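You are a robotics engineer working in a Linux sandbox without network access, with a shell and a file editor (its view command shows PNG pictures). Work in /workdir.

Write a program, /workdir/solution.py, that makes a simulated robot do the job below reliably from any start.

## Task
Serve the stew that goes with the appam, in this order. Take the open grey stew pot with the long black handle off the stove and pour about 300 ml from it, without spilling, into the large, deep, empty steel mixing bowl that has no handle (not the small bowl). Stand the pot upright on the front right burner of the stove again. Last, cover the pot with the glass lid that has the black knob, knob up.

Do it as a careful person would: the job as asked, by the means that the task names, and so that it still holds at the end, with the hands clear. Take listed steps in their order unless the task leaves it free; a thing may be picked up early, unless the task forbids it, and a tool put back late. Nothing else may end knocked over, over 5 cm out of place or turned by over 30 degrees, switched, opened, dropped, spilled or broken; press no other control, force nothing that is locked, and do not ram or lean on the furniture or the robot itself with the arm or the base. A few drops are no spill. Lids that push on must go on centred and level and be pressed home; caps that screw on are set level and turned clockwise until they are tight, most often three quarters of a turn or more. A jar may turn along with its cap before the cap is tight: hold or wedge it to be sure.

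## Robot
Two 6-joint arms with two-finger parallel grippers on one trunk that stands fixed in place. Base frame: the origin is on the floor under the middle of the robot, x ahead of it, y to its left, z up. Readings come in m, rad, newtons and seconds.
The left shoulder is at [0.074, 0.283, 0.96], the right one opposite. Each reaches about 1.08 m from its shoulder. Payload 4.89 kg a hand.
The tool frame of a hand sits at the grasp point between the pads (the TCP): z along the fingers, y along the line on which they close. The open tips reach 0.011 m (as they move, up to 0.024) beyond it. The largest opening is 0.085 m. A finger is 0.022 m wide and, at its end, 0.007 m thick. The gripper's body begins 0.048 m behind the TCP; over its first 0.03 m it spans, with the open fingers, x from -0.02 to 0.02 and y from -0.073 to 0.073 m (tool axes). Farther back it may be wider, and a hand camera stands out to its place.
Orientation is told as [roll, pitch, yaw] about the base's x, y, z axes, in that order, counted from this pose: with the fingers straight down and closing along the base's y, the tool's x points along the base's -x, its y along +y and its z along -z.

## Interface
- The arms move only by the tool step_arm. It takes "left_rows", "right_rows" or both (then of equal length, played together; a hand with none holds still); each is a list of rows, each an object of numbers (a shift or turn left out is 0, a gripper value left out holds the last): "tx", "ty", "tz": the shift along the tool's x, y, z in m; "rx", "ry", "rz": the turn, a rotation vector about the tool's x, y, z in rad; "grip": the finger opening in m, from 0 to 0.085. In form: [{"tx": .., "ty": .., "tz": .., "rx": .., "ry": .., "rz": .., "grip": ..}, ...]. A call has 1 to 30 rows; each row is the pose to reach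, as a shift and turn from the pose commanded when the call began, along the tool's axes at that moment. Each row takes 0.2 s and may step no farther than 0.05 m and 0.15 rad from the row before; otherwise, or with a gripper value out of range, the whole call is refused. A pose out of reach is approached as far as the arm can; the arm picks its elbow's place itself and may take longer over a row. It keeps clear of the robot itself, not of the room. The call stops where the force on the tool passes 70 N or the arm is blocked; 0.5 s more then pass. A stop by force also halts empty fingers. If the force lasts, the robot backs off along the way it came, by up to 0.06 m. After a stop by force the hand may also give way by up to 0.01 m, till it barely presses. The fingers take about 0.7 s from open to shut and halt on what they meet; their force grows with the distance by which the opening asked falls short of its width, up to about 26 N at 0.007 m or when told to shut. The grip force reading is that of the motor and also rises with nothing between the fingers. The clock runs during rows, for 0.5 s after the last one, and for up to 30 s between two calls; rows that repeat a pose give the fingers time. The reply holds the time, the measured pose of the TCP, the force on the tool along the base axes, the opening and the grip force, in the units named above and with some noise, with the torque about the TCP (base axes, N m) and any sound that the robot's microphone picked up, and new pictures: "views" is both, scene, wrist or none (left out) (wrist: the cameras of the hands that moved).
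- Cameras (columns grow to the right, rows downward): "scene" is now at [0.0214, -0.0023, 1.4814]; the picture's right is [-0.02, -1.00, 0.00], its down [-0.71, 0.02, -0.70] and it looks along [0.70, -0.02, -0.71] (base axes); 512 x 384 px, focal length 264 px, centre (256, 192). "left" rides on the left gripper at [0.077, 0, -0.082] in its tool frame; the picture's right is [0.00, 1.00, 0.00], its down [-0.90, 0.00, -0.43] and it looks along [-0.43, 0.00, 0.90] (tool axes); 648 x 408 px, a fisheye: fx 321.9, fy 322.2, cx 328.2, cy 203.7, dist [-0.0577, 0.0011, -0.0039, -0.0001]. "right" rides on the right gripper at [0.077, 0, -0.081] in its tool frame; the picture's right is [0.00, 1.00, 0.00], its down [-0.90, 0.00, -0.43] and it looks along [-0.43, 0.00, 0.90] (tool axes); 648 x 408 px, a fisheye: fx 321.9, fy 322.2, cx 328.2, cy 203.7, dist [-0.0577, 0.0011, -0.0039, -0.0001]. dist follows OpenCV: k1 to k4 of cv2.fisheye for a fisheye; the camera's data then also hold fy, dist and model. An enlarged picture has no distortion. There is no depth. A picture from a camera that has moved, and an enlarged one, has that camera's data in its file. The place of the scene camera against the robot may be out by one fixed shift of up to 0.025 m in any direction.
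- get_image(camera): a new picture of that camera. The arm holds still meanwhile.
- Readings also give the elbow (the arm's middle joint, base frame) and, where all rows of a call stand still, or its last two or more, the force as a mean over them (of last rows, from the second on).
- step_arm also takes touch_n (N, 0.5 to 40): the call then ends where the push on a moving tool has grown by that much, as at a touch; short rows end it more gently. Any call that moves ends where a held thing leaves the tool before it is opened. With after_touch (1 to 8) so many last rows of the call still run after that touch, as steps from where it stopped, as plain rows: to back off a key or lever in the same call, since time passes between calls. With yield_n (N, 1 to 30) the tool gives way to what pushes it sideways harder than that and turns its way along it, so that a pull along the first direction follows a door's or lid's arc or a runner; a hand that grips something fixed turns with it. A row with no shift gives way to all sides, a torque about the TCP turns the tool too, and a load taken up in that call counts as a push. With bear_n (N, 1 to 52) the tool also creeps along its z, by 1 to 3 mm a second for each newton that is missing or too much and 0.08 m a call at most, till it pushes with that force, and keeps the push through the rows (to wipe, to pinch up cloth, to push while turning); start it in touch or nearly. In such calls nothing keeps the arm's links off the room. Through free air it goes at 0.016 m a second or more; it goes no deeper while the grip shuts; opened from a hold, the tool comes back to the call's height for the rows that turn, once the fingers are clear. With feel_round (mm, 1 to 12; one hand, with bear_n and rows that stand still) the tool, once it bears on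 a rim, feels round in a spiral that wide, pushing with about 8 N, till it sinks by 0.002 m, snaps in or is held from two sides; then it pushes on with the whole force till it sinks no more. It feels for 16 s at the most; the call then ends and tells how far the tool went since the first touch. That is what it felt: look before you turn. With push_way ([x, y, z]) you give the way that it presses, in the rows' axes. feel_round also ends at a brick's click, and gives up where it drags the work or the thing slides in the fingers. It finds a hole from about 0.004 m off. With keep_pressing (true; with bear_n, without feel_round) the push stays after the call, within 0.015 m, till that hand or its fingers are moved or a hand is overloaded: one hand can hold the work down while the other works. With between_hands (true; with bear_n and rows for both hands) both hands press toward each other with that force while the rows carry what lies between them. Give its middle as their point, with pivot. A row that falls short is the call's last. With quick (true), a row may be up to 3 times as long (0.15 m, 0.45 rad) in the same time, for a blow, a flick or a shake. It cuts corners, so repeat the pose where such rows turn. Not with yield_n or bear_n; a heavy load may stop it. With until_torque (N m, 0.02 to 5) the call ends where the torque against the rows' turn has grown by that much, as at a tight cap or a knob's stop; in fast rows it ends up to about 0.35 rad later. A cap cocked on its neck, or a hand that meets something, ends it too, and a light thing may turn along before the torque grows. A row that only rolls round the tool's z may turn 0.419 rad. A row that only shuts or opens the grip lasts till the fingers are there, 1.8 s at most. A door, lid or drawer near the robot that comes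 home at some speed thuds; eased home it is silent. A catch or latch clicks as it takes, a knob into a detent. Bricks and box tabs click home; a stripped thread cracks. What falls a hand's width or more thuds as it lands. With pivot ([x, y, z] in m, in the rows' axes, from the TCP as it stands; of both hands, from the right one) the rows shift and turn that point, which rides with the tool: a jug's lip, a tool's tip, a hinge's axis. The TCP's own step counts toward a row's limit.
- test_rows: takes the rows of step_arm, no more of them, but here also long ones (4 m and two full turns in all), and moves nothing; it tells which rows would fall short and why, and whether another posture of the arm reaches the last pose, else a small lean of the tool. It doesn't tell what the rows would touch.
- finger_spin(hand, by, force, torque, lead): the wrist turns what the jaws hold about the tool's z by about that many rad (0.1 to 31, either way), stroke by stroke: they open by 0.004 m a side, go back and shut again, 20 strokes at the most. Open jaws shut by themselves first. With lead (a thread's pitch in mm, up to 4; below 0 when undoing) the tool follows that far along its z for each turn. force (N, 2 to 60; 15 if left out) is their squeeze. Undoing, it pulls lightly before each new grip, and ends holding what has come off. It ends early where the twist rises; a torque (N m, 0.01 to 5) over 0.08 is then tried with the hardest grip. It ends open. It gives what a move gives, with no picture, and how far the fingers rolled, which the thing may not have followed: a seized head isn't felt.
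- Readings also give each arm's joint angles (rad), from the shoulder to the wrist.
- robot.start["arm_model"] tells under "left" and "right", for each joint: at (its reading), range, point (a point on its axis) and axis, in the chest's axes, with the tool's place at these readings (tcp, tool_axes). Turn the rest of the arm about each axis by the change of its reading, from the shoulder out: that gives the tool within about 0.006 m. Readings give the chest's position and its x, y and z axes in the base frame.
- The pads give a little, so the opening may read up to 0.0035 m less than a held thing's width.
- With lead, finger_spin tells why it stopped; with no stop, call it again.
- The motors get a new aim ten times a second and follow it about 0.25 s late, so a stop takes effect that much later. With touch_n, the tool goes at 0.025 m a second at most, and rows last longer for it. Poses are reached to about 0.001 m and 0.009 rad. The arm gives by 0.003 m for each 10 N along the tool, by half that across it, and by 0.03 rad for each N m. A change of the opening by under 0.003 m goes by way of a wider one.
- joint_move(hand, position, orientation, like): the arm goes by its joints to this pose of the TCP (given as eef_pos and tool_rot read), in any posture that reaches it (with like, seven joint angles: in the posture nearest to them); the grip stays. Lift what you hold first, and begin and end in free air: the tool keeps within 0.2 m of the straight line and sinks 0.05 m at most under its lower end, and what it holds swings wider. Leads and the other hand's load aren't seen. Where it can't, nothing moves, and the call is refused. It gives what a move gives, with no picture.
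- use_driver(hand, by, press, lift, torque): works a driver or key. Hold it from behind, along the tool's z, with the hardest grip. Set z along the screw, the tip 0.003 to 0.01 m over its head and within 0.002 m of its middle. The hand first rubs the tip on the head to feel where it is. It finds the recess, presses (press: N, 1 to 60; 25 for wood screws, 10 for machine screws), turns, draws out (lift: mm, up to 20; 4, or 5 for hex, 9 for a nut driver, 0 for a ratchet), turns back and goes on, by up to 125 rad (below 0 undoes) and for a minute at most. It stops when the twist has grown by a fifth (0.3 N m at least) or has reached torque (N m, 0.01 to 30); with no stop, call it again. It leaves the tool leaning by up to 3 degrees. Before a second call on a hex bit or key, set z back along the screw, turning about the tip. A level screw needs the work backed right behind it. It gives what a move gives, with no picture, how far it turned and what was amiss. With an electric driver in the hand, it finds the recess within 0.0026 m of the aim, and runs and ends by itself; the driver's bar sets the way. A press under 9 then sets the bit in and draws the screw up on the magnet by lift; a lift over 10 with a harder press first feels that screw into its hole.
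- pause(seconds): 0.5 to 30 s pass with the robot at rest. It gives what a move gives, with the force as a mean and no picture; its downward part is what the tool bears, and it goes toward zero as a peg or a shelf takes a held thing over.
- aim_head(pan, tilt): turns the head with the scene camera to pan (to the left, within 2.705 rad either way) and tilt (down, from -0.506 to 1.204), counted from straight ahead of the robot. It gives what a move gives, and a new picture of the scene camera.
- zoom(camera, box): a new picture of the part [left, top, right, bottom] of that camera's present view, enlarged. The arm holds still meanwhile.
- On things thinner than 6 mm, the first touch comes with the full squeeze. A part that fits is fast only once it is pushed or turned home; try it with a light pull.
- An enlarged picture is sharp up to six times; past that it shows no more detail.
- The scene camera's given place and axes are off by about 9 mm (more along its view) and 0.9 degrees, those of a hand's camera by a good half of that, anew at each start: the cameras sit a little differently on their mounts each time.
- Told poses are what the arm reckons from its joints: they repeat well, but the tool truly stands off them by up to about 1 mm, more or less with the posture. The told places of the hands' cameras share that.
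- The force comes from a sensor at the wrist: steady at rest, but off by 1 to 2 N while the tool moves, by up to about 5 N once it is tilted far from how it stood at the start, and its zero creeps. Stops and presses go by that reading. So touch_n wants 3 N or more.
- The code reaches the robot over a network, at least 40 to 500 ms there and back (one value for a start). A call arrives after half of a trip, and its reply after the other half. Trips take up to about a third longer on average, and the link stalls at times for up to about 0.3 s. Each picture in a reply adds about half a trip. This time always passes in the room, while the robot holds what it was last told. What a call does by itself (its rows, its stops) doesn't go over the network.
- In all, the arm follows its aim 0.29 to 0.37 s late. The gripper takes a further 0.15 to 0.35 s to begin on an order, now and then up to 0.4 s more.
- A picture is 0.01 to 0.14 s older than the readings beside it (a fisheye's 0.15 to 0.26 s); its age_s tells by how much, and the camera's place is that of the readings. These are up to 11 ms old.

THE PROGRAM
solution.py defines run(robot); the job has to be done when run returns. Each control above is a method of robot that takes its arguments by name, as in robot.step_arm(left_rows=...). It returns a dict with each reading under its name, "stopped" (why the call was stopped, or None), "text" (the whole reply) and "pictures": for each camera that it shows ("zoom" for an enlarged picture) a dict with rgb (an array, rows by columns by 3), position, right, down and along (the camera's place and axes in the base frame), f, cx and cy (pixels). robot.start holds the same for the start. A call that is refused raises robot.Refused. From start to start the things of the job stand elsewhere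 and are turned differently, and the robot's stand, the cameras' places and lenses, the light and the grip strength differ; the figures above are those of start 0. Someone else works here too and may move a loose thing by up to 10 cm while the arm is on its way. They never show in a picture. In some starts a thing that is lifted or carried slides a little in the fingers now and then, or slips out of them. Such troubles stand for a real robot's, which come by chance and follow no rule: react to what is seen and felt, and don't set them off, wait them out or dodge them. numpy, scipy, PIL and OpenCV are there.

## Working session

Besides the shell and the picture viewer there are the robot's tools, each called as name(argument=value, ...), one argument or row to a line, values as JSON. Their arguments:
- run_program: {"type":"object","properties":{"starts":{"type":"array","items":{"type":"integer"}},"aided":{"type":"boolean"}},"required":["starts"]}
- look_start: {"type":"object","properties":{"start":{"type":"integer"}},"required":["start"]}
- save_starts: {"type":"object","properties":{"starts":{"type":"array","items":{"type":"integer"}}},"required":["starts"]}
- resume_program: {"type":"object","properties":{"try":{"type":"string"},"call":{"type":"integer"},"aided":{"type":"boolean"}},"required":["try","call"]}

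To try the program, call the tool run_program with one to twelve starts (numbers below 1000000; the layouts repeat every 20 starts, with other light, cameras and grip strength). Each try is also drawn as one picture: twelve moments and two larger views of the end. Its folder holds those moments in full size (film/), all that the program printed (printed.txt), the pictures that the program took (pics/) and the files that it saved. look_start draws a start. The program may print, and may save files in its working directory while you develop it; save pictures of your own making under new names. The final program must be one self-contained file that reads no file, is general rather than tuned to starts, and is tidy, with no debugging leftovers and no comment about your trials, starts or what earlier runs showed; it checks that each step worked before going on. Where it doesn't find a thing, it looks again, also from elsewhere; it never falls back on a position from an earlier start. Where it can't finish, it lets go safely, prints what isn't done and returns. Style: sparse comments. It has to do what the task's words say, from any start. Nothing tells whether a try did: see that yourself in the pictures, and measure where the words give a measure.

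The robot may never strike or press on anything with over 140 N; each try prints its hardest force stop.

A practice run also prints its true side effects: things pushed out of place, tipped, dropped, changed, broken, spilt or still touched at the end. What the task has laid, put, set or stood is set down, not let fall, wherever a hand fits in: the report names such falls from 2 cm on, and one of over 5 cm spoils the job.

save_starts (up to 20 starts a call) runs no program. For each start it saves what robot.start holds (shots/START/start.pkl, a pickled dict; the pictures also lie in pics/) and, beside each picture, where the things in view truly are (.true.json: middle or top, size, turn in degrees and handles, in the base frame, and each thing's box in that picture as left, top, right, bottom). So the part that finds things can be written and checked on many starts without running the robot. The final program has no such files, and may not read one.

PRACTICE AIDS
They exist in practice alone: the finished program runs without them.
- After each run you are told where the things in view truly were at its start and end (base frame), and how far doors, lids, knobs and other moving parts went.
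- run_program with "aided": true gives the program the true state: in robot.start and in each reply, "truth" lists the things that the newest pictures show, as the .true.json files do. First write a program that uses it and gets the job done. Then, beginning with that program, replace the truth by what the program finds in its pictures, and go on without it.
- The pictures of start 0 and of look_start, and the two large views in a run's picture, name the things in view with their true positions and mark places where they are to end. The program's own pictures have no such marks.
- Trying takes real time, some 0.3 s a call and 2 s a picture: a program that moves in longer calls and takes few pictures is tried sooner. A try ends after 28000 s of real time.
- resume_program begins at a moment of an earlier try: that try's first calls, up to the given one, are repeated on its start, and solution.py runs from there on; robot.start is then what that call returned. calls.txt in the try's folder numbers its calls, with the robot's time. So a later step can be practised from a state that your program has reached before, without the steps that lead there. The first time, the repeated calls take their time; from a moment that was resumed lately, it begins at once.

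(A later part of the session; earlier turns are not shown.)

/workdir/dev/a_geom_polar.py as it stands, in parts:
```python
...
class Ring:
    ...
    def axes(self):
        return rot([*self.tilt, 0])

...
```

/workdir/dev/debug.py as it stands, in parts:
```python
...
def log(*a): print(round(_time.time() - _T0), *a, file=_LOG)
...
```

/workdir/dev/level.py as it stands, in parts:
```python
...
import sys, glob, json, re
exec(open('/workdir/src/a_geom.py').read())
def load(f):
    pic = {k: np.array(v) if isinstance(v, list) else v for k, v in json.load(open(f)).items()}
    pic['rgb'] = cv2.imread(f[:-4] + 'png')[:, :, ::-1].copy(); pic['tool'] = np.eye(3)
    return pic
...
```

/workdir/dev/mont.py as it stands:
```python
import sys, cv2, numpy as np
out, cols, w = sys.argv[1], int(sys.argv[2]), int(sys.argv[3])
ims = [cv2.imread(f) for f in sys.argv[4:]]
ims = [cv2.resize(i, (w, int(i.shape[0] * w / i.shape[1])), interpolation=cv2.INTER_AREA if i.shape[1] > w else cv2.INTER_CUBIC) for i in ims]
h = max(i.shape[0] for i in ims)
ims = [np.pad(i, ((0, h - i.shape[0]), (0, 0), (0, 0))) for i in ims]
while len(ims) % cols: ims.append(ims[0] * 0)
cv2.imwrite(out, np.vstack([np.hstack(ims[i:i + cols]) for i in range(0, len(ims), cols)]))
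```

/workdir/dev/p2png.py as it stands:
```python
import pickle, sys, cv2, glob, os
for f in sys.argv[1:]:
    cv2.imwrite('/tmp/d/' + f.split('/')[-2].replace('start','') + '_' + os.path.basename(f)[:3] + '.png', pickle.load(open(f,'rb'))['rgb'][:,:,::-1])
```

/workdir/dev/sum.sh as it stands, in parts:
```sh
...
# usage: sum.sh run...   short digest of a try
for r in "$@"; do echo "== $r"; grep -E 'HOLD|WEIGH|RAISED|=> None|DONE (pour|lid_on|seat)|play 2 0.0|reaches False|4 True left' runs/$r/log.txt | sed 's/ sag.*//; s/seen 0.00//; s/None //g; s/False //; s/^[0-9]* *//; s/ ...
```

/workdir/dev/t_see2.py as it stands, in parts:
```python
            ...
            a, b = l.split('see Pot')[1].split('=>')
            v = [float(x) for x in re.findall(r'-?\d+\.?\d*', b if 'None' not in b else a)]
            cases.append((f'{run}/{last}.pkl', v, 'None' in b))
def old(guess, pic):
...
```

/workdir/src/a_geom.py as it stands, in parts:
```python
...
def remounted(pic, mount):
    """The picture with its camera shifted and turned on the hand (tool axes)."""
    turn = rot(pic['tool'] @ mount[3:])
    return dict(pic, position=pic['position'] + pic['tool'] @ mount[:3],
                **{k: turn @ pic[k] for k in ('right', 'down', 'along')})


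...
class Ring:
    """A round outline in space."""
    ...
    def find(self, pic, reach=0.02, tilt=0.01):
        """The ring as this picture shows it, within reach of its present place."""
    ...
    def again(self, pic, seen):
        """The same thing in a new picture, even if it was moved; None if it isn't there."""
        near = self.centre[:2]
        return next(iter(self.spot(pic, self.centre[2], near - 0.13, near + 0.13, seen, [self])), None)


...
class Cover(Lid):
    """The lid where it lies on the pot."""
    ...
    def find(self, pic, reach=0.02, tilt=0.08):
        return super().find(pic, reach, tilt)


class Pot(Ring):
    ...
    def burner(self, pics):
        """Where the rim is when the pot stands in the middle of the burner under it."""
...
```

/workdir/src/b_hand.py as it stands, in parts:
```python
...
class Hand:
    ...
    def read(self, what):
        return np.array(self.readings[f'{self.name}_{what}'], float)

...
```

run_program(
  starts=[32,33,34],
)

```text
start 32: the program ran to its end; ended at 594 s after 372 calls; force stops 0; side effects: none; picture: runs/027_start32/film.png
truly, at the start (base frame, m): stew pot middle [0.693, 0.354, 0.985], turned -90.0 degrees; steel mixing bowl middle [0.509, 0.049, 0.847], turned 168.0 degrees; large glass lid middle [0.514, -0.362, 0.829], turned 11.0 degrees; front right burner knob middle [0.566, 0.34, 0.854], turned to 0.0 degrees (shut 0.0, open 150.0); back right burner knob middle [0.566, 0.46, 0.854], turned to 0.0 degrees (shut 0.0, open 150.0); pan support middle [0.742, 0.35, 0.917], turned -44.0 degrees; burner head middle [0.742, 0.35, 0.909], turned 48.0 degrees; back left burner knob middle [0.566, 0.59, 0.854], turned to 150.0 degrees (shut 0.0, open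 150.0)
truly, at the end (base frame, m): stew pot middle [0.704, 0.362, 0.985], turned -92.0 degrees; steel mixing bowl middle [0.509, 0.049, 0.847], turned 168.0 degrees; front right burner top [0.742, 0.35, 0.941], turned -90.0 degrees; large glass lid middle [0.736, 0.349, 1.052], turned 54.0 degrees; pan support middle [0.741, 0.351, 0.917], turned -44.0 degrees; burner head middle [0.742, 0.35, 0.909], turned 48.0 degrees; pan support middle [0.977, 0.35, 0.916], turned -60.0 degrees; burner head middle [0.977, 0.35, 0.909], turned 0.0 degrees; front right burner knob middle [0.566, 0.34, 0.854], turned to 0.0 degrees (shut 0.0, open 150.0); back right burner knob middle [0.566, 0.46, 0.854], turned to 0.0 degrees (shut 0.0, open 150.0); fluted dinner plate middle [0.708, 0.721, 0.949], turned -90.0 degrees; appam pancake middle [0.706, 0.725, 0.948]; back left burner knob middle [0.566, 0.59, 0.854], turned to 150.0 degrees (shut 0.0, open 150.0); pan support middle [0.742, 0.7, 0.916], turned -70.0 degrees
truly, parts that move: front right burner knob turns from 0 (shut) to 150 (open) degrees: 0 at the start, 0 to 0 on the way, 0 at the end; back right burner knob turns from 0 (shut) to 150 (open) degrees: 0 at the start, 0 to 0 on the way, 0 at the end; back left burner knob turns from 0 (shut) to 150 (open) degrees: 150 at the start, 150 to 150 on the way, 150 at the end; front left burner knob turns from 0 (shut) to 150 (open) degrees: 0 at the start, 0 to 0 on the way, 0 at the end; top drawer slides from 0 (shut) to 475 (open) mm: 0 at the start, 0 to 0 on the way, 0 at the end; second drawer slides from 0 (shut) to 475 (open) mm: 0 at the start, 0 to 0 on the way, 0 at the end
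Trouble: the pot's handle wasn't gripped well
Trouble: the pot doesn't stand well on its burner
Trouble: the lid doesn't sit well on the pot
Trouble: the lid's knob was missed
Trouble: the lid's knob was missed
Trouble: the lid's knob was missed
Done: about 302 ml served, the pot is back on its burner and covered.

start 33: the program ran to its end; ended at 577 s after 311 calls; force stops 0; side effects: none; picture: runs/027_start33/film.png
truly, at the start (base frame, m): stew pot middle [0.693, 0.355, 0.985], turned -90.0 degrees; steel mixing bowl middle [0.504, 0.027, 0.847], turned -44.0 degrees; large glass lid middle [0.499, -0.283, 0.829], turned 14.0 degrees; front right burner knob middle [0.566, 0.34, 0.854], turned to 0.0 degrees (shut 0.0, open 150.0); back right burner knob middle [0.566, 0.46, 0.854], turned to 0.0 degrees (shut 0.0, open 150.0); pan support middle [0.742, 0.35, 0.917], turned -44.0 degrees; burner head middle [0.742, 0.35, 0.909], turned 48.0 degrees
truly, at the end (base frame, m): stew pot middle [0.705, 0.358, 0.985], turned -96.0 degrees; steel mixing bowl middle [0.504, 0.027, 0.847], turned -44.0 degrees; large glass lid middle [0.746, 0.345, 1.051], turned 63.0 degrees; pan support middle [0.743, 0.347, 0.917], turned -45.0 degrees; burner head middle [0.742, 0.35, 0.909], turned 48.0 degrees; pan support middle [0.977, 0.35, 0.916], turned -60.0 degrees; burner head middle [0.977, 0.35, 0.909], turned 0.0 degrees; front right burner knob middle [0.566, 0.34, 0.854], turned to 0.0 degrees (shut 0.0, open 150.0); back right burner knob middle [0.566, 0.46, 0.854], turned to 0.0 degrees (shut 0.0, open 150.0); fluted dinner plate middle [0.708, 0.721, 0.949], turned -90.0 degrees; appam pancake middle [0.706, 0.725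, 0.948]; pan support middle [0.742, 0.7, 0.916], turned -70.0 degrees; back left burner knob middle [0.566, 0.59, 0.854], turned to 150.0 degrees (shut 0.0, open 150.0)
truly, parts that move: front right burner knob turns from 0 (shut) to 150 (open) degrees: 0 at the start, 0 to 0 on the way, 0 at the end; back right burner knob turns from 0 (shut) to 150 (open) degrees: 0 at the start, 0 to 0 on the way, 0 at the end; back left burner knob turns from 0 (shut) to 150 (open) degrees: 150 at the start, 150 to 150 on the way, 150 at the end; front left burner knob turns from 0 (shut) to 150 (open) degrees: 0 at the start, 0 to 0 on the way, 0 at the end; top drawer slides from 0 (shut) to 475 (open) mm: 0 at the start, 0 to 0 on the way, 0 at the end; second drawer slides from 0 (shut) to 475 (open) mm: 0 at the start, 0 to 0 on the way, 0 at the end
Trouble: the pot's handle wasn't gripped well
Trouble: the pot doesn't stand well on its burner
Trouble: the lid doesn't sit well on the pot
Done: about 287 ml served, the pot is back on its burner and covered.

start 34: the program ran to its end; ended at 520 s after 311 calls; force stops 0; side effects: none; picture: runs/027_start34/film.png
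truly, at the start (base frame, m): stew pot middle [0.743, 0.255, 0.985], turned -90.0 degrees; steel mixing bowl middle [0.541, -0.079, 0.847], turned -175.0 degrees; large glass lid middle [0.572, -0.392, 0.829], turned -100.0 degrees
truly, at the end (base frame, m): stew pot middle [0.755, 0.258, 0.985], turned -92.0 degrees; steel mixing bowl middle [0.541, -0.079, 0.847], turned -175.0 degrees; large glass lid middle [0.79, 0.246, 1.052], turned -59.0 degrees; pan support middle [0.795, 0.25, 0.917], turned -44.0 degrees; burner head middle [0.792, 0.25, 0.909], turned 48.0 degrees; pan support middle [1.027, 0.25, 0.916], turned -60.0 degrees; burner head middle [1.027, 0.25, 0.909], turned 0.0 degrees; front right burner knob middle [0.616, 0.24, 0.854], turned to 0.0 degrees (shut 0.0, open 150.0); back right burner knob middle [0.616, 0.36, 0.854], turned to 0.0 degrees (shut 0.0, open 150.0); fluted dinner plate middle [0.758, 0.621, 0.949], turned -90.0 degrees
truly, parts that move: front right burner knob turns from 0 (shut) to 150 (open) degrees: 0 at the start, 0 to 0 on the way, 0 at the end; back right burner knob turns from 0 (shut) to 150 (open) degrees: 0 at the start, 0 to 0 on the way, 0 at the end; back left burner knob turns from 0 (shut) to 150 (open) degrees: 150 at the start, 150 to 150 on the way, 150 at the end; front left burner knob turns from 0 (shut) to 150 (open) degrees: 0 at the start, 0 to 0 on the way, 0 at the end; top drawer slides from 0 (shut) to 475 (open) mm: 0 at the start, 0 to 0 on the way, 0 at the end; second drawer slides from 0 (shut) to 475 (open) mm: 0 at the start, 0 to 0 on the way, 0 at the end
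Trouble: the pot's handle wasn't gripped well
Trouble: the pot doesn't stand well on its burner
Trouble: the lid doesn't sit well on the pot
Done: about 324 ml served, the pot is back on its burner and covered.
```

```bash
cd /workdir && sed -n '/FAULT lid/,$p' runs/027_start32/log.txt | grep -E 'play|load|again|RAISED|look' | grep -vE 'lay_lid RAISED|cover_pot RAISED|right t' | sed 's/ sag.*\]//; s/None //g; s/False //; s/M\[[^]]*\]//; s/^[0-9]* *//; s/yaw.*seen/seen/' | tr -s ' ' | cut -c1-130 | grep -E 'again|play 2 0.0 |4 True| 4 left|RAISED|look'; for r in 33 34; do sed -n '/FAULT lid/,$p' runs/027_start$r/log.txt | grep -E 'again|play 2 0.0 | 4 True| 4 False' | sed 's/ sag.*\]//; s/None //g; s/M\[[^]]*\]//; s/^[0-9]* *//; s/yaw.*seen/seen/' | tr -s ' '; done; python dev/level.py runs/027_*
```

```text
play 22 4 True left t498.4 p[ 747.2 325.4 1077.8] F[-0.8 1.6 -1.2] open 49.6 ff 37
look p56_left
again Cover [ 744.3 326.1 1032.3] n[-0.6 -6.6] seen 0.75
look p57_left
again Cover [ 744.4 325.2 1032. ] n[-0.7 -7. ] seen 0.76
look p58_left
again Cover [ 749.2 319.1 1030.2] n[ 5.8 -13.8] seen 0.66
look p59_left
again Cover [ 753.7 313.8 1028.8] n[ 11.1 -19. ] seen 0.67
look p60_left
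again Cover [ 758.5 314.7 1025.4] n[ 16.6 -18.7] seen 0.63
look p61_left
again Cover [ 761.1 315.5 1024.4] n[ 20.1 -18.2] seen 0.58
play 7 4 left t518.9 p[ 775.7 302.1 1061.7] F[-0.9 1.3 1.6] open 85.3 ff 0
play 2 0.0 left t521.4 p[ 776.3 302.8 1068.5] F[ 1.3 2. 13.1] open 0.0 ff 27
take_lid RAISED Trouble("the lid's knob was missed")
look p62_left
again Cover [ 742.3 325.4 1032.3] n[-1.4 -6.6] seen 0.76
look p63_left
again Cover [ 746.8 318.6 1030.8] n[ 4.9 -13.3] seen 0.68
look p64_left
again Cover [ 751.5 313.6 1029.4] n[ 10.5 -18.1] seen 0.68
look p65_left
again Cover [ 756.5 314. 1025.9] n[ 15.5 -18.3] seen 0.64
look p66_left
again Cover [ 759.1 314.4 1024.1] n[ 19.6 -18.2] seen 0.58
play 7 4 left t540.8 p[ 773.1 301.7 1061.2] F[-1. 0.9 1.9] open 85.3 ff 0
play 2 0.0 left t543.5 p[ 773.3 301.2 1068.4] F[ 1.8 1. 15.1] open 0.0 ff 27
take_lid RAISED Trouble("the lid's knob was missed")
look p67_left
again Cover [ 736.1 314.9 1030.1] n[-0.2 -6.1] seen 0.73
look p68_left
again Cover [ 739.7 312. 1030.9] n[ 3.9 -9.3] seen 0.68
look p69_left
again Cover [ 739.7 313.2 1029.4] n[ 3.2 -7.3] seen 0.69
play 7 4 left t559.8 p[ 741. 307.2 1071.1] F[-1.1 1.2 2.3] open 85.3 ff 0
play 2 0.0 left t562.1 p[ 741. 308.1 1071.1] F[-0.9 1.1 1.8] open 60.1 ff 36
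take_lid RAISED Trouble("the lid's knob was missed")
play 79 4 True left t563.2 p[ 741. 308. 1071.1] F[-0.8 0.8 2.5] open 60.1 ff 37
look p70_left
again Cover [ 734.6 310.5 1030.3] n[-0.9 -7. ] seen 0.73
look p71_left
again Cover [ 737. 308.5 1030.6] n[ 1.6 -9. ] seen 0.68
play 7 4 left t577.0 p[ 738. 302.5 1072.2] F[-0.8 1.2 1.8] open 85.3 ff 0
play 2 0.0 left t579.5 p[ 737.9 302.4 1074.1] F[-0.5 0.9 6.1] open 49.6 ff 36
play 4 left t580.9 p[ 738.2 302.2 1102.3] F[-0.8 1.5 -2.4] open 49.6 ff 37
play 22 4 True left t588.0 p[ 738.3 349.6 1077.9] F[-1.2 0.9 -0.3] open 49.6 ff 37
look p72_left
again Cover [ 738.7 349.9 1030.1] n[2.7 4.1] seen 0.89
play 22 4 True left t538.0 p[ 750. 324.6 1076.9] F[ 0.9 1.3 -3.1] open 49.7 ff 37
again Cover [ 746.7 326.4 1033. ] n[-1.1 -5.7] seen 0.77
again Cover [ 747. 326. 1032.6] n[-1.1 -5.8] seen 0.74
again Cover [ 751.4 320.5 1031.3] n[ 5.6 -11.9] seen 0.71
again Cover [ 754.7 318.5 1030.1] n[ 9.5 -14. ] seen 0.65
play 7 4 False left t558.7 p[ 762.1 307.9 1070.2] F[0.7 0.9 0.5] open 85.3 ff 0
play 2 0.0 False left t561.4 p[ 762.8 309.8 1072.9] F[2.6 5. 5. ] open 47.5 ff 38
play 22 4 True left t569.9 p[ 741.3 350.3 1092.9] F[ 1.3 1.4 -3.3] open 47.5 ff 38
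again Cover [ 745.1 347.6 1030.3] n[2.4 5.1] seen 0.93
play 22 4 True left t485.8 p[ 799.8 221.7 1089.9] F[-0.5 1. -2. ] open 48.8 ff 42
again Cover [ 795.7 222.1 1033.2] n[ 1.9 -7. ] seen 0.74
again Cover [ 796.2 220.9 1032.5] n[ 1.5 -7.2] seen 0.73
again Cover [ 798.4 227. 1032.1] n[4.7 1.8] seen 0.73
again Cover [ 799.5 227.1 1031.3] n[6.4 1.2] seen 0.74
play 7 4 False left t503.7 p[ 804.6 228. 1072.2] F[0.3 0.6 1.2] open 85.3 ff 0
play 2 0.0 False left t506.0 p[ 804.4 227.9 1073. ] F[0.1 0.8 0.8] open 48.4 ff 43
play 22 4 True left t513.9 p[ 788.8 244.3 1082.4] F[-0.8 -0.1 -1.2] open 48.4 ff 43
again Cover [ 789.5 246.3 1030.5] n[1.3 4.6] seen 0.91
runs/027_start32 depth 29.4 -> 41.2 mm (seen 1.00 1.00)  level says 279 ml, weighing says ['302']
runs/027_start33 depth 28.4 -> 40.3 mm (seen 1.00 0.99)  level says 279 ml, weighing says ['287']
runs/027_start34 depth 28.5 -> 40.5 mm (seen 1.00 0.99)  level says 282 ml, weighing says ['324']
```

```bash
cd /workdir && cat > dev/t_cover.py <<'EOF'
import pickle, re, sys, glob
exec(open('src/a_geom.py').read())
np.set_printoptions(precision=1, suppress=True, linewidth=200)
for run in ['runs/027_start32', 'runs/027_start33', 'runs/027_start34', 'runs/026_start23', 'runs/026_start17', 'runs/026_start27', 'runs/024_start30']:
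    last = None; print(run)
    for l in open(run + '/log.txt'):
        if ' look ' in l: last = l.split()[-1]
        if ' POT ' in l: burner = np.array([float(x) for x in re.findall(r'-?\d+\.?\d*', l.split('burner')[1])[:3]]) / 1000
        if 'again Cover' in l:
            pic = pickle.load(open(f'{run}/{last}.pkl', 'rb')); out = ''
            for tilt in (0.01, 0.03):
                Cover.find = lambda s, pic, t=tilt: Ring.find(s, pic, 0.02, t)
                r = Cover(burner).again(pic, 0.4)
                out += '   %s n%s %.2f' % ((r.centre - burner) * 1000, np.degrees(r.axes[:2, 2]), r.seen) if r else '   None'
            print(last, 'h %.0f' % ((pic['position'][2] - burner[2]) * 1000), out)
EOF
python dev/t_cover.py; python dev/p2png.py runs/027_start32/p57_left.pkl runs/027_start32/p58_left.pkl; python dev/mont.py /tmp/d/m.png 2 640 /tmp/d/027_32_p57.png /tmp/d/027_32_p58.png
```

```text
runs/027_start32
p56_left h 260    [  5.1 -18.1   1.7] n[ 0.3 -0.5] 0.73   [  5.1 -20.8   2. ] n[ 0.1 -4.4] 0.79
p57_left h 260    [  5.3 -18.8   1.3] n[ 0.3 -0.5] 0.69   [  5.4 -21.5   1.6] n[ 0.4 -4.5] 0.80
p58_left h 215    [  5.6 -18.    2.1] n[0.8 0.2] 0.62   [  8.1 -16.8   1.8] n[3.9 1.8] 0.67
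p59_left h 212    [  6.6 -19.3   0.5] n[ 0.6 -0.3] 0.60   [  7.9 -17.2   2.6] n[3.4 3. ] 0.66
p60_left h 209    [  6.4 -19.7   0.6] n[ 0.6 -0.7] 0.61   [  7.  -20.    0.2] n[ 1.7 -1.4] 0.60
p61_left h 204    [  6.3 -19.3   0.9] n[ 0.7 -0.9] 0.53   [  7.  -19.7   0.1] n[ 1.9 -1.7] 0.54
p62_left h 261    [  3.4 -19.1   1.6] n[ 0.2 -0.6] 0.68   [  3.4 -21.7   1.9] n[-0.1 -4.5] 0.78
p63_left h 216    [  4.  -19.2   2.5] n[0.9 0.1] 0.63   [  6.4 -17.9   2.3] n[4.1 1.7] 0.69
p64_left h 213    [  4.7 -19.9   1.6] n[0.8 0.2] 0.59   [  6.1 -18.1   3. ] n[3.4 2.8] 0.64
p65_left h 210    [  5.2 -20.5   0.7] n[ 0.7 -0.5] 0.60   [  5.9 -20.7   0.2] n[ 1.6 -1. ] 0.61
p66_left h 206    [  4.7 -20.5   0. ] n[ 0.7 -0.8] 0.53   [  5.5 -20.8  -0.6] n[ 1.8 -1.6] 0.54
p67_left h 260    [ -3.  -29.9  -1.6] n[ 0.1 -0.8] 0.53   [ -3.5 -33.2   0.1] n[-0.3 -5.7] 0.72
p68_left h 213    [ -2.5 -29.3   2.6] n[ 0.8 -0.4] 0.66   [ -0.9 -29.    2.3] n[ 2.7 -0. ] 0.67
p69_left h 213    [ -1.8 -30.1   1.5] n[ 0.8 -0.8] 0.62   [ -0.3 -32.2   0.3] n[ 2.7 -3.6] 0.67
p70_left h 260    [ -4.2 -34.   -2.1] n[-0.  -1.1] 0.51   [ -5.  -37.8   0.3] n[-0.8 -6.9] 0.73
p71_left h 213    [ -3.6 -33.2   2.4] n[ 0.7 -0.5] 0.62   [ -1.2 -34.4   1.4] n[ 3.5 -2.1] 0.65
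p72_left h 261    [-2.3 -0.9 -0.4] n[0.6 0.6] 0.84   [-1.2  1.1  0. ] n[2.3 3.6] 0.89
runs/027_start33
p56_left h 266    [  5.8 -20.4   1.9] n[ 0.1 -0.6] 0.76   [  5.5 -22.7   2.4] n[-0.6 -4.3] 0.76
p57_left h 266    [  6.1 -20.7   1.5] n[ 0.1 -0.6] 0.74   [  5.9 -23.4   2. ] n[-0.4 -4.7] 0.77
p58_left h 221    [  5.9 -20.1   2.7] n[0.7 0.1] 0.66   [  9.5 -19.    2. ] n[5.3 1.6] 0.72
p59_left h 219    [  7.2 -21.2   0.4] n[-0.   0.1] 0.57   [ 10.1 -20.1   2. ] n[5.5 0.8] 0.67
p60_left h 266    [ 2.6 -5.4 -0.9] n[0.6 0.6] 0.86   [ 3.6 -3.2 -0.4] n[2.3 4. ] 0.95
runs/027_start34
p56_left h 276    [  5.2 -21.5   3.2] n[ 0.5 -0.4] 0.71   [  6.1 -23.3   3.1] n[ 1.8 -3.2] 0.74
p57_left h 276    [  6.  -22.7   2.5] n[ 0.5 -0.4] 0.72   [  6.7 -24.7   2.3] n[ 1.6 -3.6] 0.76
p58_left h 230    [  6.3 -22.1   2.9] n[1.3 0.3] 0.66   [  8.4 -21.1   2.5] n[4.  1.6] 0.73
p59_left h 230    [  6.2 -21.8   2.7] n[ 1.3 -0.2] 0.66   [  8.7 -21.5   1.9] n[4.7 0.3] 0.74
p60_left h 274    [-0.4 -3.8 -0.2] n[0.6 1. ] 0.92   [ 0.1 -1.8  0.6] n[1.5 4.4] 0.92
runs/026_start23
p44_left h 264    [ 1.5 -0.1  1.7] n[0.4 1. ] 0.88   [1.8 1.9 2.5] n[0.8 4.1] 0.89
runs/026_start17
p35_left h 276    [ 3.5 -2.2  0.9] n[0.8 0.4] 0.93   [ 4.9 -0.5  0.8] n[3.2 2.9] 0.93
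runs/026_start27
p31_left h 275    [-3.8 -0.1 -0.5] n[0.4 0.9] 0.85   [-3.4  1.4 -0.1] n[1.  3.6] 0.87
runs/024_start30
p31_left h 258    [ 1.4 -2.3  0.1] n[0.7 0.6] 0.92   [ 2.5 -0.9  0.2] n[2.3 2.7] 0.91
```

View /tmp/d/m.png

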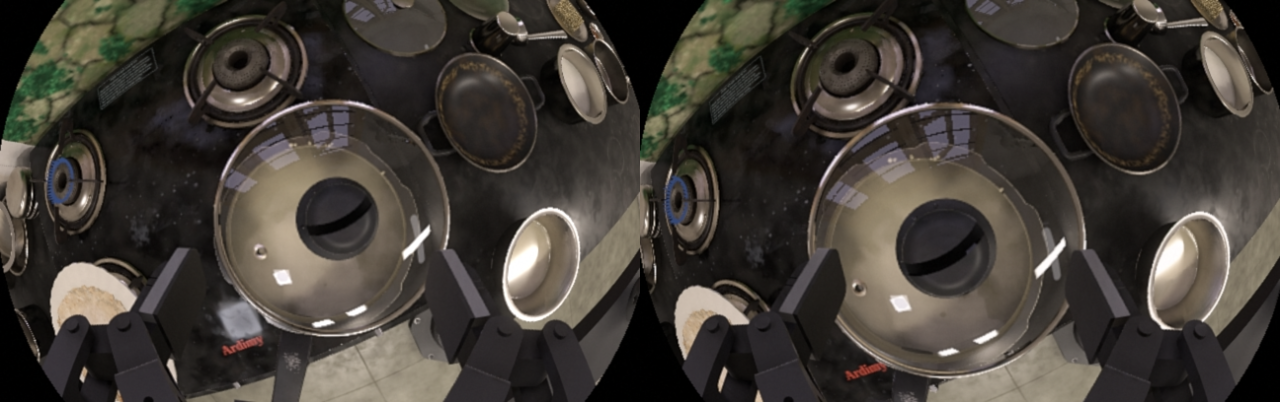

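```bash
cd /workdir && ls && cat build.sh && wc -l src/*.py && cat src/a_geom.py
```

```text
__pycache__
build.sh
dev
pics
runs
shots
solution.py
src
start0
#!/bin/sh
cd /workdir; cat src/a_geom.py src/b_hand.py src/c_job.py "$@" > solution.py; python -m py_compile solution.py && python -m pyflakes solution.py 2>/dev/null; wc -l solution.py
  314 src/a_geom.py
  157 src/b_hand.py
  429 src/c_job.py
  900 total
"""Pour 300 ml of stew into the mixing bowl, put the pot back on its burner and cover it."""
import cv2
import numpy as np
from scipy.ndimage import gaussian_filter, maximum_filter
from scipy.optimize import least_squares
from scipy.spatial.transform import Rotation

UP = np.array([0.0, 0.0, 1.0])
DOWN = np.diag([-1.0, 1.0, -1.0])

# Sizes of the things (m), and the heights at which their outlines are searched for.
POT_R, POT_LUG, POT_Z = 0.0844, 0.0036, 1.03
LUG_TO_HANDLE = np.radians(5.9)
BURNER_R, BURNER_BELOW_RIM = 0.0915, 0.134
BOWL_R, BOWL_Z = 0.0945, 0.893
LID_R, LID_Z, KNOB_ABOVE_RING = 0.1005, 0.806, 0.042

# The stew: the portion (ml), how it is weighed, and how much a tilt of the pot gives.
PORTION, LEEWAY = 300.0, 20.0
ML_PER_NEWTON, MOMENT_GAIN, STEW_BELOW_RIM = 96.5, 1.07, 0.033
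ML_PER_DEGREE, ML_AT_SAME_TILT = 31.0, 12.0


class Trouble(Exception):
    """A step that didn't work."""


def rot(v):
    return Rotation.from_rotvec(np.asarray(v, float)).as_matrix()


def rotvec(R):
    return Rotation.from_matrix(R).as_rotvec()


def heading(a):
    a = np.asarray(a, float)
    return np.stack([np.cos(a), np.sin(a), 0 * a], -1)


def flat(v):
    return float(np.hypot(v[0], v[1]))


def frame(z, y):
    z = z / np.linalg.norm(z)
    y = y - z * (y @ z)
    y = y / np.linalg.norm(y)
    return np.array([np.cross(y, z), y, z]).T


def leaning(azimuth, lean, roll=0.0):
    """Fingers down, rolled, then leant towards the azimuth (degrees)."""
    azimuth, lean, roll = np.radians([azimuth, lean, roll])
    return rot(UP * azimuth) @ rot([0, -lean, 0]) @ rot(UP * roll) @ DOWN


# ---------------------------------------------------------------- seeing

def camera_axes(pic):
    return np.array([pic['right'], pic['down'], pic['along']]).T


def remounted(pic, mount):
    """The picture with its camera shifted and turned on the hand (tool axes)."""
    turn = rot(pic['tool'] @ mount[3:])
    return dict(pic, position=pic['position'] + pic['tool'] @ mount[:3],
                **{k: turn @ pic[k] for k in ('right', 'down', 'along')})


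def project(pic, points):
    x, y, z = np.moveaxis((points - pic['position']) @ camera_axes(pic), -1, 0)
    if pic.get('model') == 'fisheye':
        r = np.hypot(x, y) + 1e-12
        t = np.arctan2(r, z)
        scale = np.where(t < 1.4, t * np.polyval([*pic['dist'][::-1], 1], t * t), 1e3) / r
    else:
        scale = 1 / np.maximum(z, 1e-6)
    return np.stack([pic['cx'] + pic['f'] * x * scale,
                     pic['cy'] + pic.get('fy', pic['f']) * y * scale], -1)


def rays_through(pic, uv):
    xy = (uv - [pic['cx'], pic['cy']]) / [pic['f'], pic.get('fy', pic['f'])]
    r = np.hypot(*xy.T) + 1e-12
    t = np.arctan(r)
    if pic.get('model') == 'fisheye':
        for _ in range(12):
            t = np.minimum(r / np.polyval([*pic['dist'][::-1], 1], t * t), 1.4)
    return np.c_[xy * (np.sin(t) / r)[:, None], np.cos(t)]


def pixels(pic, uv, blur=0.0):
    """Log brightness at these places of the picture; NaN outside it."""
    image = gaussian_filter(np.log(pic['rgb'].mean(2, dtype=np.float32) + 12), blur)
    uv = np.clip(uv - 0.5, -9, 9999).astype(np.float32)
    return cv2.remap(image, uv[..., 0], uv[..., 1], cv2.INTER_LINEAR, borderValue=np.nan)


def sample(pic, points, blur=0.0):
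    return pixels(pic, project(pic, points), blur)


def circle_centres(pic, radius, z, low, high, least=0.3, step=0.003):
    """Likely centres of level circles of this radius at height z, best first."""
    pad = radius + 4 * step
    xs, ys = (np.arange(a - pad, b + pad, step) for a, b in zip(low, high))
    grid = np.stack(np.broadcast_arrays(xs[:, None], ys[None, :], z), -1)
    gx, gy = (np.nan_to_num(g) for g in np.gradient(sample(pic, grid, 0.8)))
    field = (gx + 1j * gy) ** 2 / (gx * gx + gy * gy + 0.04 ** 2)
    n = int(pad / step)
    k = np.arange(-n, n + 1) * step
    w = k[:, None] + 1j * k[None, :]
    band = np.exp(-0.5 * ((np.abs(w) - radius) / step) ** 2)
    kernel = band * np.exp(2j * np.angle(w)) / band.sum()
    score = cv2.filter2D(field.real, -1, kernel.real) + cv2.filter2D(field.imag, -1, kernel.imag)
    score, grid = score[n:-n, n:-n], grid[n:-n, n:-n]
    peaks = (score == maximum_filter(score, 25)) & (score > least)
    return grid[peaks][np.argsort(-score[peaks])][:5]


class Ring:
    """A round outline in space."""

    ANGLES = np.radians(np.arange(0, 360, 2))
    radius = None
    line_width = 0.0        # of the bright line that it shows as; 0 for the edge of a bright thing
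    turns = (0.0,)          # about its axis, worth trying when matching it

    def __init__(self, centre, axes=np.eye(3)):
        self.centre, self.axes, self.seen = np.array(centre, float), axes, 0.0

    def profile(self, a):
        return np.full(np.shape(a), self.radius)

    def moved(self, shift, turn=np.zeros(3)):
        """A copy, shifted, and turned about its own axes."""
        return type(self)(self.centre + shift, self.axes @ rot(turn))

    def slope(self):
        return np.degrees(np.arccos(min(1.0, self.axes[2, 2])))

    def tone(self, pic, inner, outer):
        """Typical log brightness between two radii."""
        points = np.linspace(inner, outer, 8)[:, None, None] * heading(self.ANGLES) @ self.axes.T
        values = sample(pic, self.centre + points)
        return np.nanmedian(values) if np.isfinite(values).any() else np.nan

    def trace(self, pic, reach, turns=(0.0,)):
        """The best match within reach in the picture, and the rays (camera axes) to its outline."""
        a, step = self.ANGLES, 0.5
        ways, mean = heading(a) @ self.axes.T, self.profile(a).mean()
        base = self.centre + mean * ways
        uv = project(pic, base)
        normal = (np.roll(uv, -1, 0) - np.roll(uv, 1, 0)) @ [[0, 1], [-1, 0]]
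        normal /= np.linalg.norm(normal, axis=1, keepdims=True) + 1e-9
        sight = self.centre - pic['position']
        scale, axes = pic['f'] / np.linalg.norm(sight), frame(sight, pic['down']) * [1, 1, 1.5]
        radial, *gains = (((project(pic, base + 1e-4 * v) - uv) * normal).sum(1) / 1e-4 for v in (ways, *axes.T))
        gains = np.array(gains)

        span = int((2.5 * reach + 0.008) * scale / step) + 16
        view = pixels(pic, uv + np.arange(-span, span + 1)[:, None, None] * step * normal)
        sigma = max(1.1, 0.4 * self.line_width * scale) / step
        if self.line_width:
            view, gap = gaussian_filter(view, (0.6 * sigma, 0)), int(2.2 * sigma)
            strength = 0.5 * (view - np.maximum(np.roll(view, gap, 0), np.roll(view, -gap, 0)))
        else:
            strength = -gaussian_filter(view, (sigma, 0), order=(1, 0)) * sigma
        strength = np.nan_to_num(strength).clip(0)
        vote = gaussian_filter(strength / (strength + 0.04), (max(1.5, 0.05 * reach * scale / step), 0))
        columns = np.arange(len(a))

        def rows(offsets):
            return np.clip(np.rint(offsets / step).astype(int) + span, 0, 2 * span)

        shifts = np.linspace(-reach, reach, 21)
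        trials = np.stack(np.meshgrid(shifts, shifts, shifts), -1).reshape(-1, 3)
        shapes = [(self.profile(a - t) - mean) * radial for t in turns]
        offsets = trials @ gains[:, ::3]
        scores = np.array([vote[rows(s[::3] + offsets), columns[::3]].mean(1) for s in shapes])
        i, j = np.unravel_index(scores.argmax(), scores.shape)
        window = rows(shapes[i] + trials[j] @ gains + np.arange(-7, 8)[:, None] * step).clip(1, 2 * span - 1)
        best = window[strength[window, columns].argmax(0), columns]
        low, top, high = (strength[best + k, columns] for k in (-1, 0, 1))
        seen = (top > 0.012) & (top > low) & (top > high)
        peak = best - span + 0.5 * (high - low) / np.maximum(2 * top - low - high, 1e-9)
        ring = self.moved(axes @ trials[j], UP * turns[i])
        return ring, rays_through(pic, (uv + peak[:, None] * step * normal)[seen])

    def misses(self, pic, rays):
        """By how much the rays pass the outline, as seen from the camera."""
        eye, rays = (pic['position'] - self.centre) @ self.axes, rays @ camera_axes(pic).T @ self.axes
        hit = eye[:2] - rays[:, :2] * eye[2] / rays[:, 2:]
        r = np.hypot(*hit.T)
        slant = (rays[:, :2] * hit).sum(1) / r / rays[:, 2]
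        return (r - self.profile(np.arctan2(hit[:, 1], hit[:, 0]))) / np.hypot(1, slant)

    def fit(self, views, shift=0.03, tilt=0.03, turn=0.1, calibrate=False):
        """Fit to (picture, rays) pairs. Returns the ring and the correction of the camera's mount."""
        freedom = np.r_[shift, shift, shift, tilt, tilt, turn, np.repeat([0.004, 0.007], 3) * calibrate]

        def unpack(x):
            x = x * freedom
            ring, mount = self.moved(x[:3], x[3:6]), x[6:]
            return ring, mount, np.concatenate([ring.misses(remounted(p, mount), rays) for p, rays in views])

        def errors(x):
            miss = unpack(x)[2] / 0.0005
            return np.r_[0.4 * miss / (1 + miss ** 2) ** 0.3, x]

        ring, mount, miss = unpack(least_squares(errors, np.zeros(12), max_nfev=30).x)
        ring.seen = (np.abs(miss) < 0.0008).sum() / len(self.ANGLES) / len(views)
        return ring, mount

    def find(self, pic, reach=0.02, tilt=0.01):
        """The ring as this picture shows it, within reach of its present place."""
        ring, turns = self, self.turns
        for bound in (reach, 0.005, 0.002):
            ring, rays = ring.trace(pic, bound, turns)
            ring, _ = ring.fit([(pic, rays)], tilt=tilt)
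            turns = np.radians([-4, -2, 0, 2, 4]) if len(turns) > 1 else turns
        return ring

    @classmethod
    def spot(cls, pic, z, low, high, seen, guesses=()):
        """Such things at about height z in this area, the most clearly seen first."""
        guesses = [*guesses, *map(cls, circle_centres(pic, cls.radius, z, low, high))]
        rings = [ring for ring in (guess.find(pic) for guess in guesses)
                 if ring.seen > seen and abs(ring.centre[2] - z) < 0.03 and ring.looks_right(pic)]
        return sorted(rings, key=lambda ring: -ring.seen)

    def again(self, pic, seen):
        """The same thing in a new picture, even if it was moved; None if it isn't there."""
        near = self.centre[:2]
        return next(iter(self.spot(pic, self.centre[2], near - 0.13, near + 0.13, seen, [self])), None)


class Bowl(Ring):
    radius = BOWL_R

    def looks_right(self, pic):
        """A broad steel rim, and nothing white inside."""
        rim = self.tone(pic, 0.086, 0.092)
        return rim > self.tone(pic, 0.102, 0.12) + 0.55 and rim > self.tone(pic, 0.01, 0.05) - 0.7


class Lid(Ring):
    radius, line_width = LID_R, 0.003

    def looks_right(self, pic):
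        """A steel ring round clear glass, with a dark knob."""
        rim, glass = self.tone(pic, LID_R - 0.001, LID_R + 0.001), self.tone(pic, 0.04, 0.08)
        knob = self.moved(0.03 * UP).tone(pic, 0.002, 0.02)
        return rim > max(glass, knob) + 0.2 and glass < self.tone(pic, 0.11, 0.13) + 0.6

    def knob(self):
        return self.centre + KNOB_ABOVE_RING * self.axes[:, 2]


class Cover(Lid):
    """The lid where it lies on the pot."""

    def looks_right(self, pic):
        """The knob shows dark against the stew."""
        return self.moved(0.03 * UP).tone(pic, 0.002, 0.02) < self.tone(pic, 0.045, 0.065) - 0.3

    def find(self, pic, reach=0.02, tilt=0.08):
        return super().find(pic, reach, tilt)


class Pot(Ring):
    """The pot's flange with its six lugs; the x axis points at the middle of one."""

    radius, line_width, turns = POT_R, 0.001, np.radians(np.arange(-28, 29, 4))

    def profile(self, a):
        off = np.abs((a + np.pi / 6) % (np.pi / 3) - np.pi / 6)
        return POT_R + POT_LUG * np.clip(0.5 + (np.radians(15) - off) / np.radians(4.5), 0, 1)

    def looks_right(self, pic):
        """Pale stew in a dark pot."""
        return self.tone(pic, 0.005, 0.04) > self.tone(pic, 0.1, 0.12) + 0.7

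    def find(self, pic, reach=0.03, tilt=0.05):
        return super().find(pic, reach, tilt)

    def handle(self):
        return np.arctan2(self.axes[1, 0], self.axes[0, 0]) + LUG_TO_HANDLE

    def turned_to_handle(self, pics):
        """The same pot with its x axis at the lug where the handle's two straight edges show."""
        along, across = np.arange(0.115, 0.18, 0.001)[:, None, None], np.linspace(-0.02, 0.02, 81)[:, None]
        scores = np.zeros(6)
        for k in range(6):
            a = self.handle() + k * np.pi / 3
            strip = self.centre - 0.003 * UP + along * heading(a) + across * heading(a + np.pi / 2)
            for pic in pics:
                slope = np.nan_to_num(gaussian_filter(sample(pic, strip), 1.5, order=(0, 1)))
                edges = np.abs(np.median(slope, 0))
                scores[k] += min(edges[5:24].max(), edges[-24:-5].max())
        if scores.max() < 1.8 * np.sort(scores)[-2]:
            raise Trouble("the pot's handle wasn't found")
        return self.moved(0, UP * scores.argmax() * np.pi / 3)

    def burner(self, pics):
        """Where the rim is when the pot stands in the middle of the burner under it."""
        shifts = np.arange(-0.12, 0.121, 0.002)
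        centres = self.centre + np.stack(np.meshgrid(shifts, shifts, -BURNER_BELOW_RIM), -1).reshape(-1, 1, 3)
        ways, score = heading(self.ANGLES[::3]), 0
        for pic in pics:
            inner, ring, outer = (sample(pic, centres + (BURNER_R + d) * ways) for d in (-0.0045, 0, 0.0045))
            score += np.nan_to_num(ring - np.maximum(inner, outer)).clip(0, 0.6).mean(1) / len(pics)
        return centres[score.argmax(), 0] + BURNER_BELOW_RIM * UP if score.max() > 0.07 else self.centre
```

```bash
cd /workdir && cat src/b_hand.py
```

```text
# ---------------------------------------------------------------- moving

class Hand:
    """One arm: its commanded pose, its moves and its camera."""

    def __init__(self, robot, name, readings):
        self.robot, self.name, self.readings = robot, name, readings
        self.aim = self.pose()
        model = robot.start['arm_model'][name]
        self.base = np.add(model['point'][0], robot.start['chest position'])
        pic, (p, R) = robot.start['pictures'][name], self.aim
        self.eye, self.eye_axes = R.T @ (pic['position'] - p), R.T @ camera_axes(pic)
        self.mount = np.zeros(6)

    def call(self, control, **arguments):
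        reply = getattr(self.robot, control)(**arguments)
        self.readings.update(reply)
        return reply

    def read(self, what):
        return np.array(self.readings[f'{self.name}_{what}'], float)

    def pose(self):
        return self.read('eef_pos'), Rotation.from_euler('xyz', self.read('tool_rot')).as_matrix() @ DOWN

    def rows(self, poses, grip=None):
        p0, R0 = self.aim
        extra = {} if grip is None else {'grip': grip}
        rows = [np.r_[R0.T @ (p - p0), rotvec(R0.T @ R)].tolist() for p, R in poses]
        return {f'{self.name}_rows': [dict(zip(('tx', 'ty', 'tz', 'rx', 'ry', 'rz'), r), **extra) for r in rows]}

    def reaches(self, poses):
        return 'every row is in reach' in self.robot.test_rows(**self.rows(poses))['text']

    def play(self, poses, grip=None, touch=None):
        """Run through the poses. With touch (N), tells whether it ended at one."""
        options = {} if touch is None else {'touch_n': touch}
        for i in range(0, len(poses), 30):
            reply = self.call('step_arm', **self.rows(poses[i:i + 30], grip), **options)
            if reply['stopped'] or 'out of reach' in reply['text']:
                self.aim, why = self.pose(), reply['stopped'] or 'a pose is out of reach'
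                if 'as much as was asked' in why:
                    return True
                raise Trouble(f'{self.name} hand: {why}')
            self.aim = poses[i:i + 30][-1]
        return False

    def move(self, p, R=None, step=0.04, turn=0.12, via=(), gently=False, **options):
        """A move in straight legs; gently, it speeds up and slows down, within one call if it can."""
        p0, R0 = self.aim
        points, spin = np.array([p0, *via, p]), np.zeros(3) if R is None else rotvec(R @ R0.T)
        marks = np.r_[0, np.linalg.norm(np.diff(points, axis=0), axis=1).cumsum()]
        n = max(marks[-1] / step, np.linalg.norm(spin) / turn, 1)
        n = int(np.ceil(max(min(30, n * np.pi / 2), marks[-1] / 0.031) if gently else n))
        shares = np.arange(1, n + 1) / n
        if gently:
            shares = (1 - np.cos(np.pi * shares)) / 2
        path = np.transpose([np.interp(shares * marks[-1], marks, axis) for axis in points.T])
        return self.play([(q, rot(share * spin) @ R0) for q, share in zip(path, shares)], **options)

    def settle(self):
        """Count further moves from where the hand truly is."""
        self.aim = self.pose()[0], self.aim[1]

    def grip(self, opening):
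        self.play([self.aim] * 2, grip=opening)
        return float(self.read('opening'))

    def load(self):
        """The downward force on the hand, once it has come to rest."""
        for _ in range(2):
            self.call('pause', seconds=0.5)
        return -self.read('mean force')[2]

    def postures(self, postures):
        """Go through these joint angles."""
        start = self.robot.start
        model = start['arm_model'][self.name]
        for angles in postures:
            p, R = np.array(model['tcp']), np.array(model['tool_axes']).T
            for angle, at, point, axis in list(zip(angles, model['at'], model['point'], model['axis']))[::-1]:
                turn = rot(np.multiply(axis, angle - at))
                p, R = point + turn @ (p - point), turn @ R
            rpy = Rotation.from_matrix(R @ DOWN).as_euler('xyz')
            reply = self.call('joint_move', hand=self.name, position=(p + start['chest position']).tolist(),
                              orientation=rpy.tolist(), like=list(angles))
            self.aim = self.pose()
            if reply['stopped']:
                raise Trouble(f'{self.name} hand: {reply["stopped"]}')

    def watch(self, eye, target):
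        """Put the camera at eye, upright, and point it at the target."""
        R = frame(target - eye, -UP) @ self.eye_axes.T
        self.move(eye - R @ self.eye, R)

    def look(self, centre=None, radius=None):
        """A picture of everything in view, or an enlarged one of a sphere."""
        p, R = self.pose()
        if centre is None:
            pic = self.call('get_image', camera=self.name)['pictures'][self.name]
        else:
            lens = dict(self.robot.start['pictures'][self.name], position=p + R @ self.eye,
                        **dict(zip(('right', 'down', 'along'), (R @ self.eye_axes).T)))
            uv, size = project(lens, centre), lens['rgb'].shape[1::-1]
            half = lens['f'] * np.arctan(radius / np.linalg.norm(centre - lens['position']))
            box = np.r_[np.maximum(uv - half, 0), np.minimum(uv + half, size)].astype(int)
            pic = self.call('zoom', camera=self.name, box=box.tolist())['pictures']['zoom']
        return remounted(dict(pic, tool=R), self.mount)

    def azimuth(self, point):
        return np.degrees(np.arctan2(point[1] - self.base[1], point[0] - self.base[0]))


class Hold:
    """Where a held thing sits in the hand."""

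    def __init__(self, hand, thing):
        self.hand, self.kind = hand, type(thing)
        p, R = hand.pose()
        self.centre, self.axes = R.T @ (thing.centre - p), R.T @ thing.axes

    def thing(self):
        p, R = self.hand.pose()
        return self.kind(p + R @ self.centre, R @ self.axes)

    def pose(self, centre, axes):
        """The hand's pose that puts the thing there."""
        R = axes @ self.axes.T
        return centre - R @ self.centre, R


class HandleGrip:
    """Poses for a slanted grip: one finger under the handle's root, the other on top further out.

    The pot's weight wedges the handle between them. They shut no further than SQUEEZE, or they
    would lever the pot round. Poses are told by the lower finger's corner.
    """

    CORNER = np.array([0.011, 0.038, 0.0145])
    OPENING, SQUEEZE, WALL, LEDGE = 0.076, 0.06, 0.0925, 0.037

    def __init__(self, pot):
        self.centre, self.way = pot.centre, heading(pot.handle())
        self.slant = heading(pot.handle() - np.radians(20))

    def pose(self, out, below, roll=54):
        roll = np.radians(roll)
        R = frame(np.cross(self.slant, UP), -(self.slant * np.cos(roll) + UP * np.sin(roll)))
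        corner = self.centre + out * self.way + 0.0103 * np.cross(self.way, UP) - below * UP
        return corner - R @ self.CORNER, R

    def corner(self, hand):
        p, R = hand.pose()
        corner = p + R @ self.CORNER - self.centre
        return corner @ self.way, -corner[2]
```

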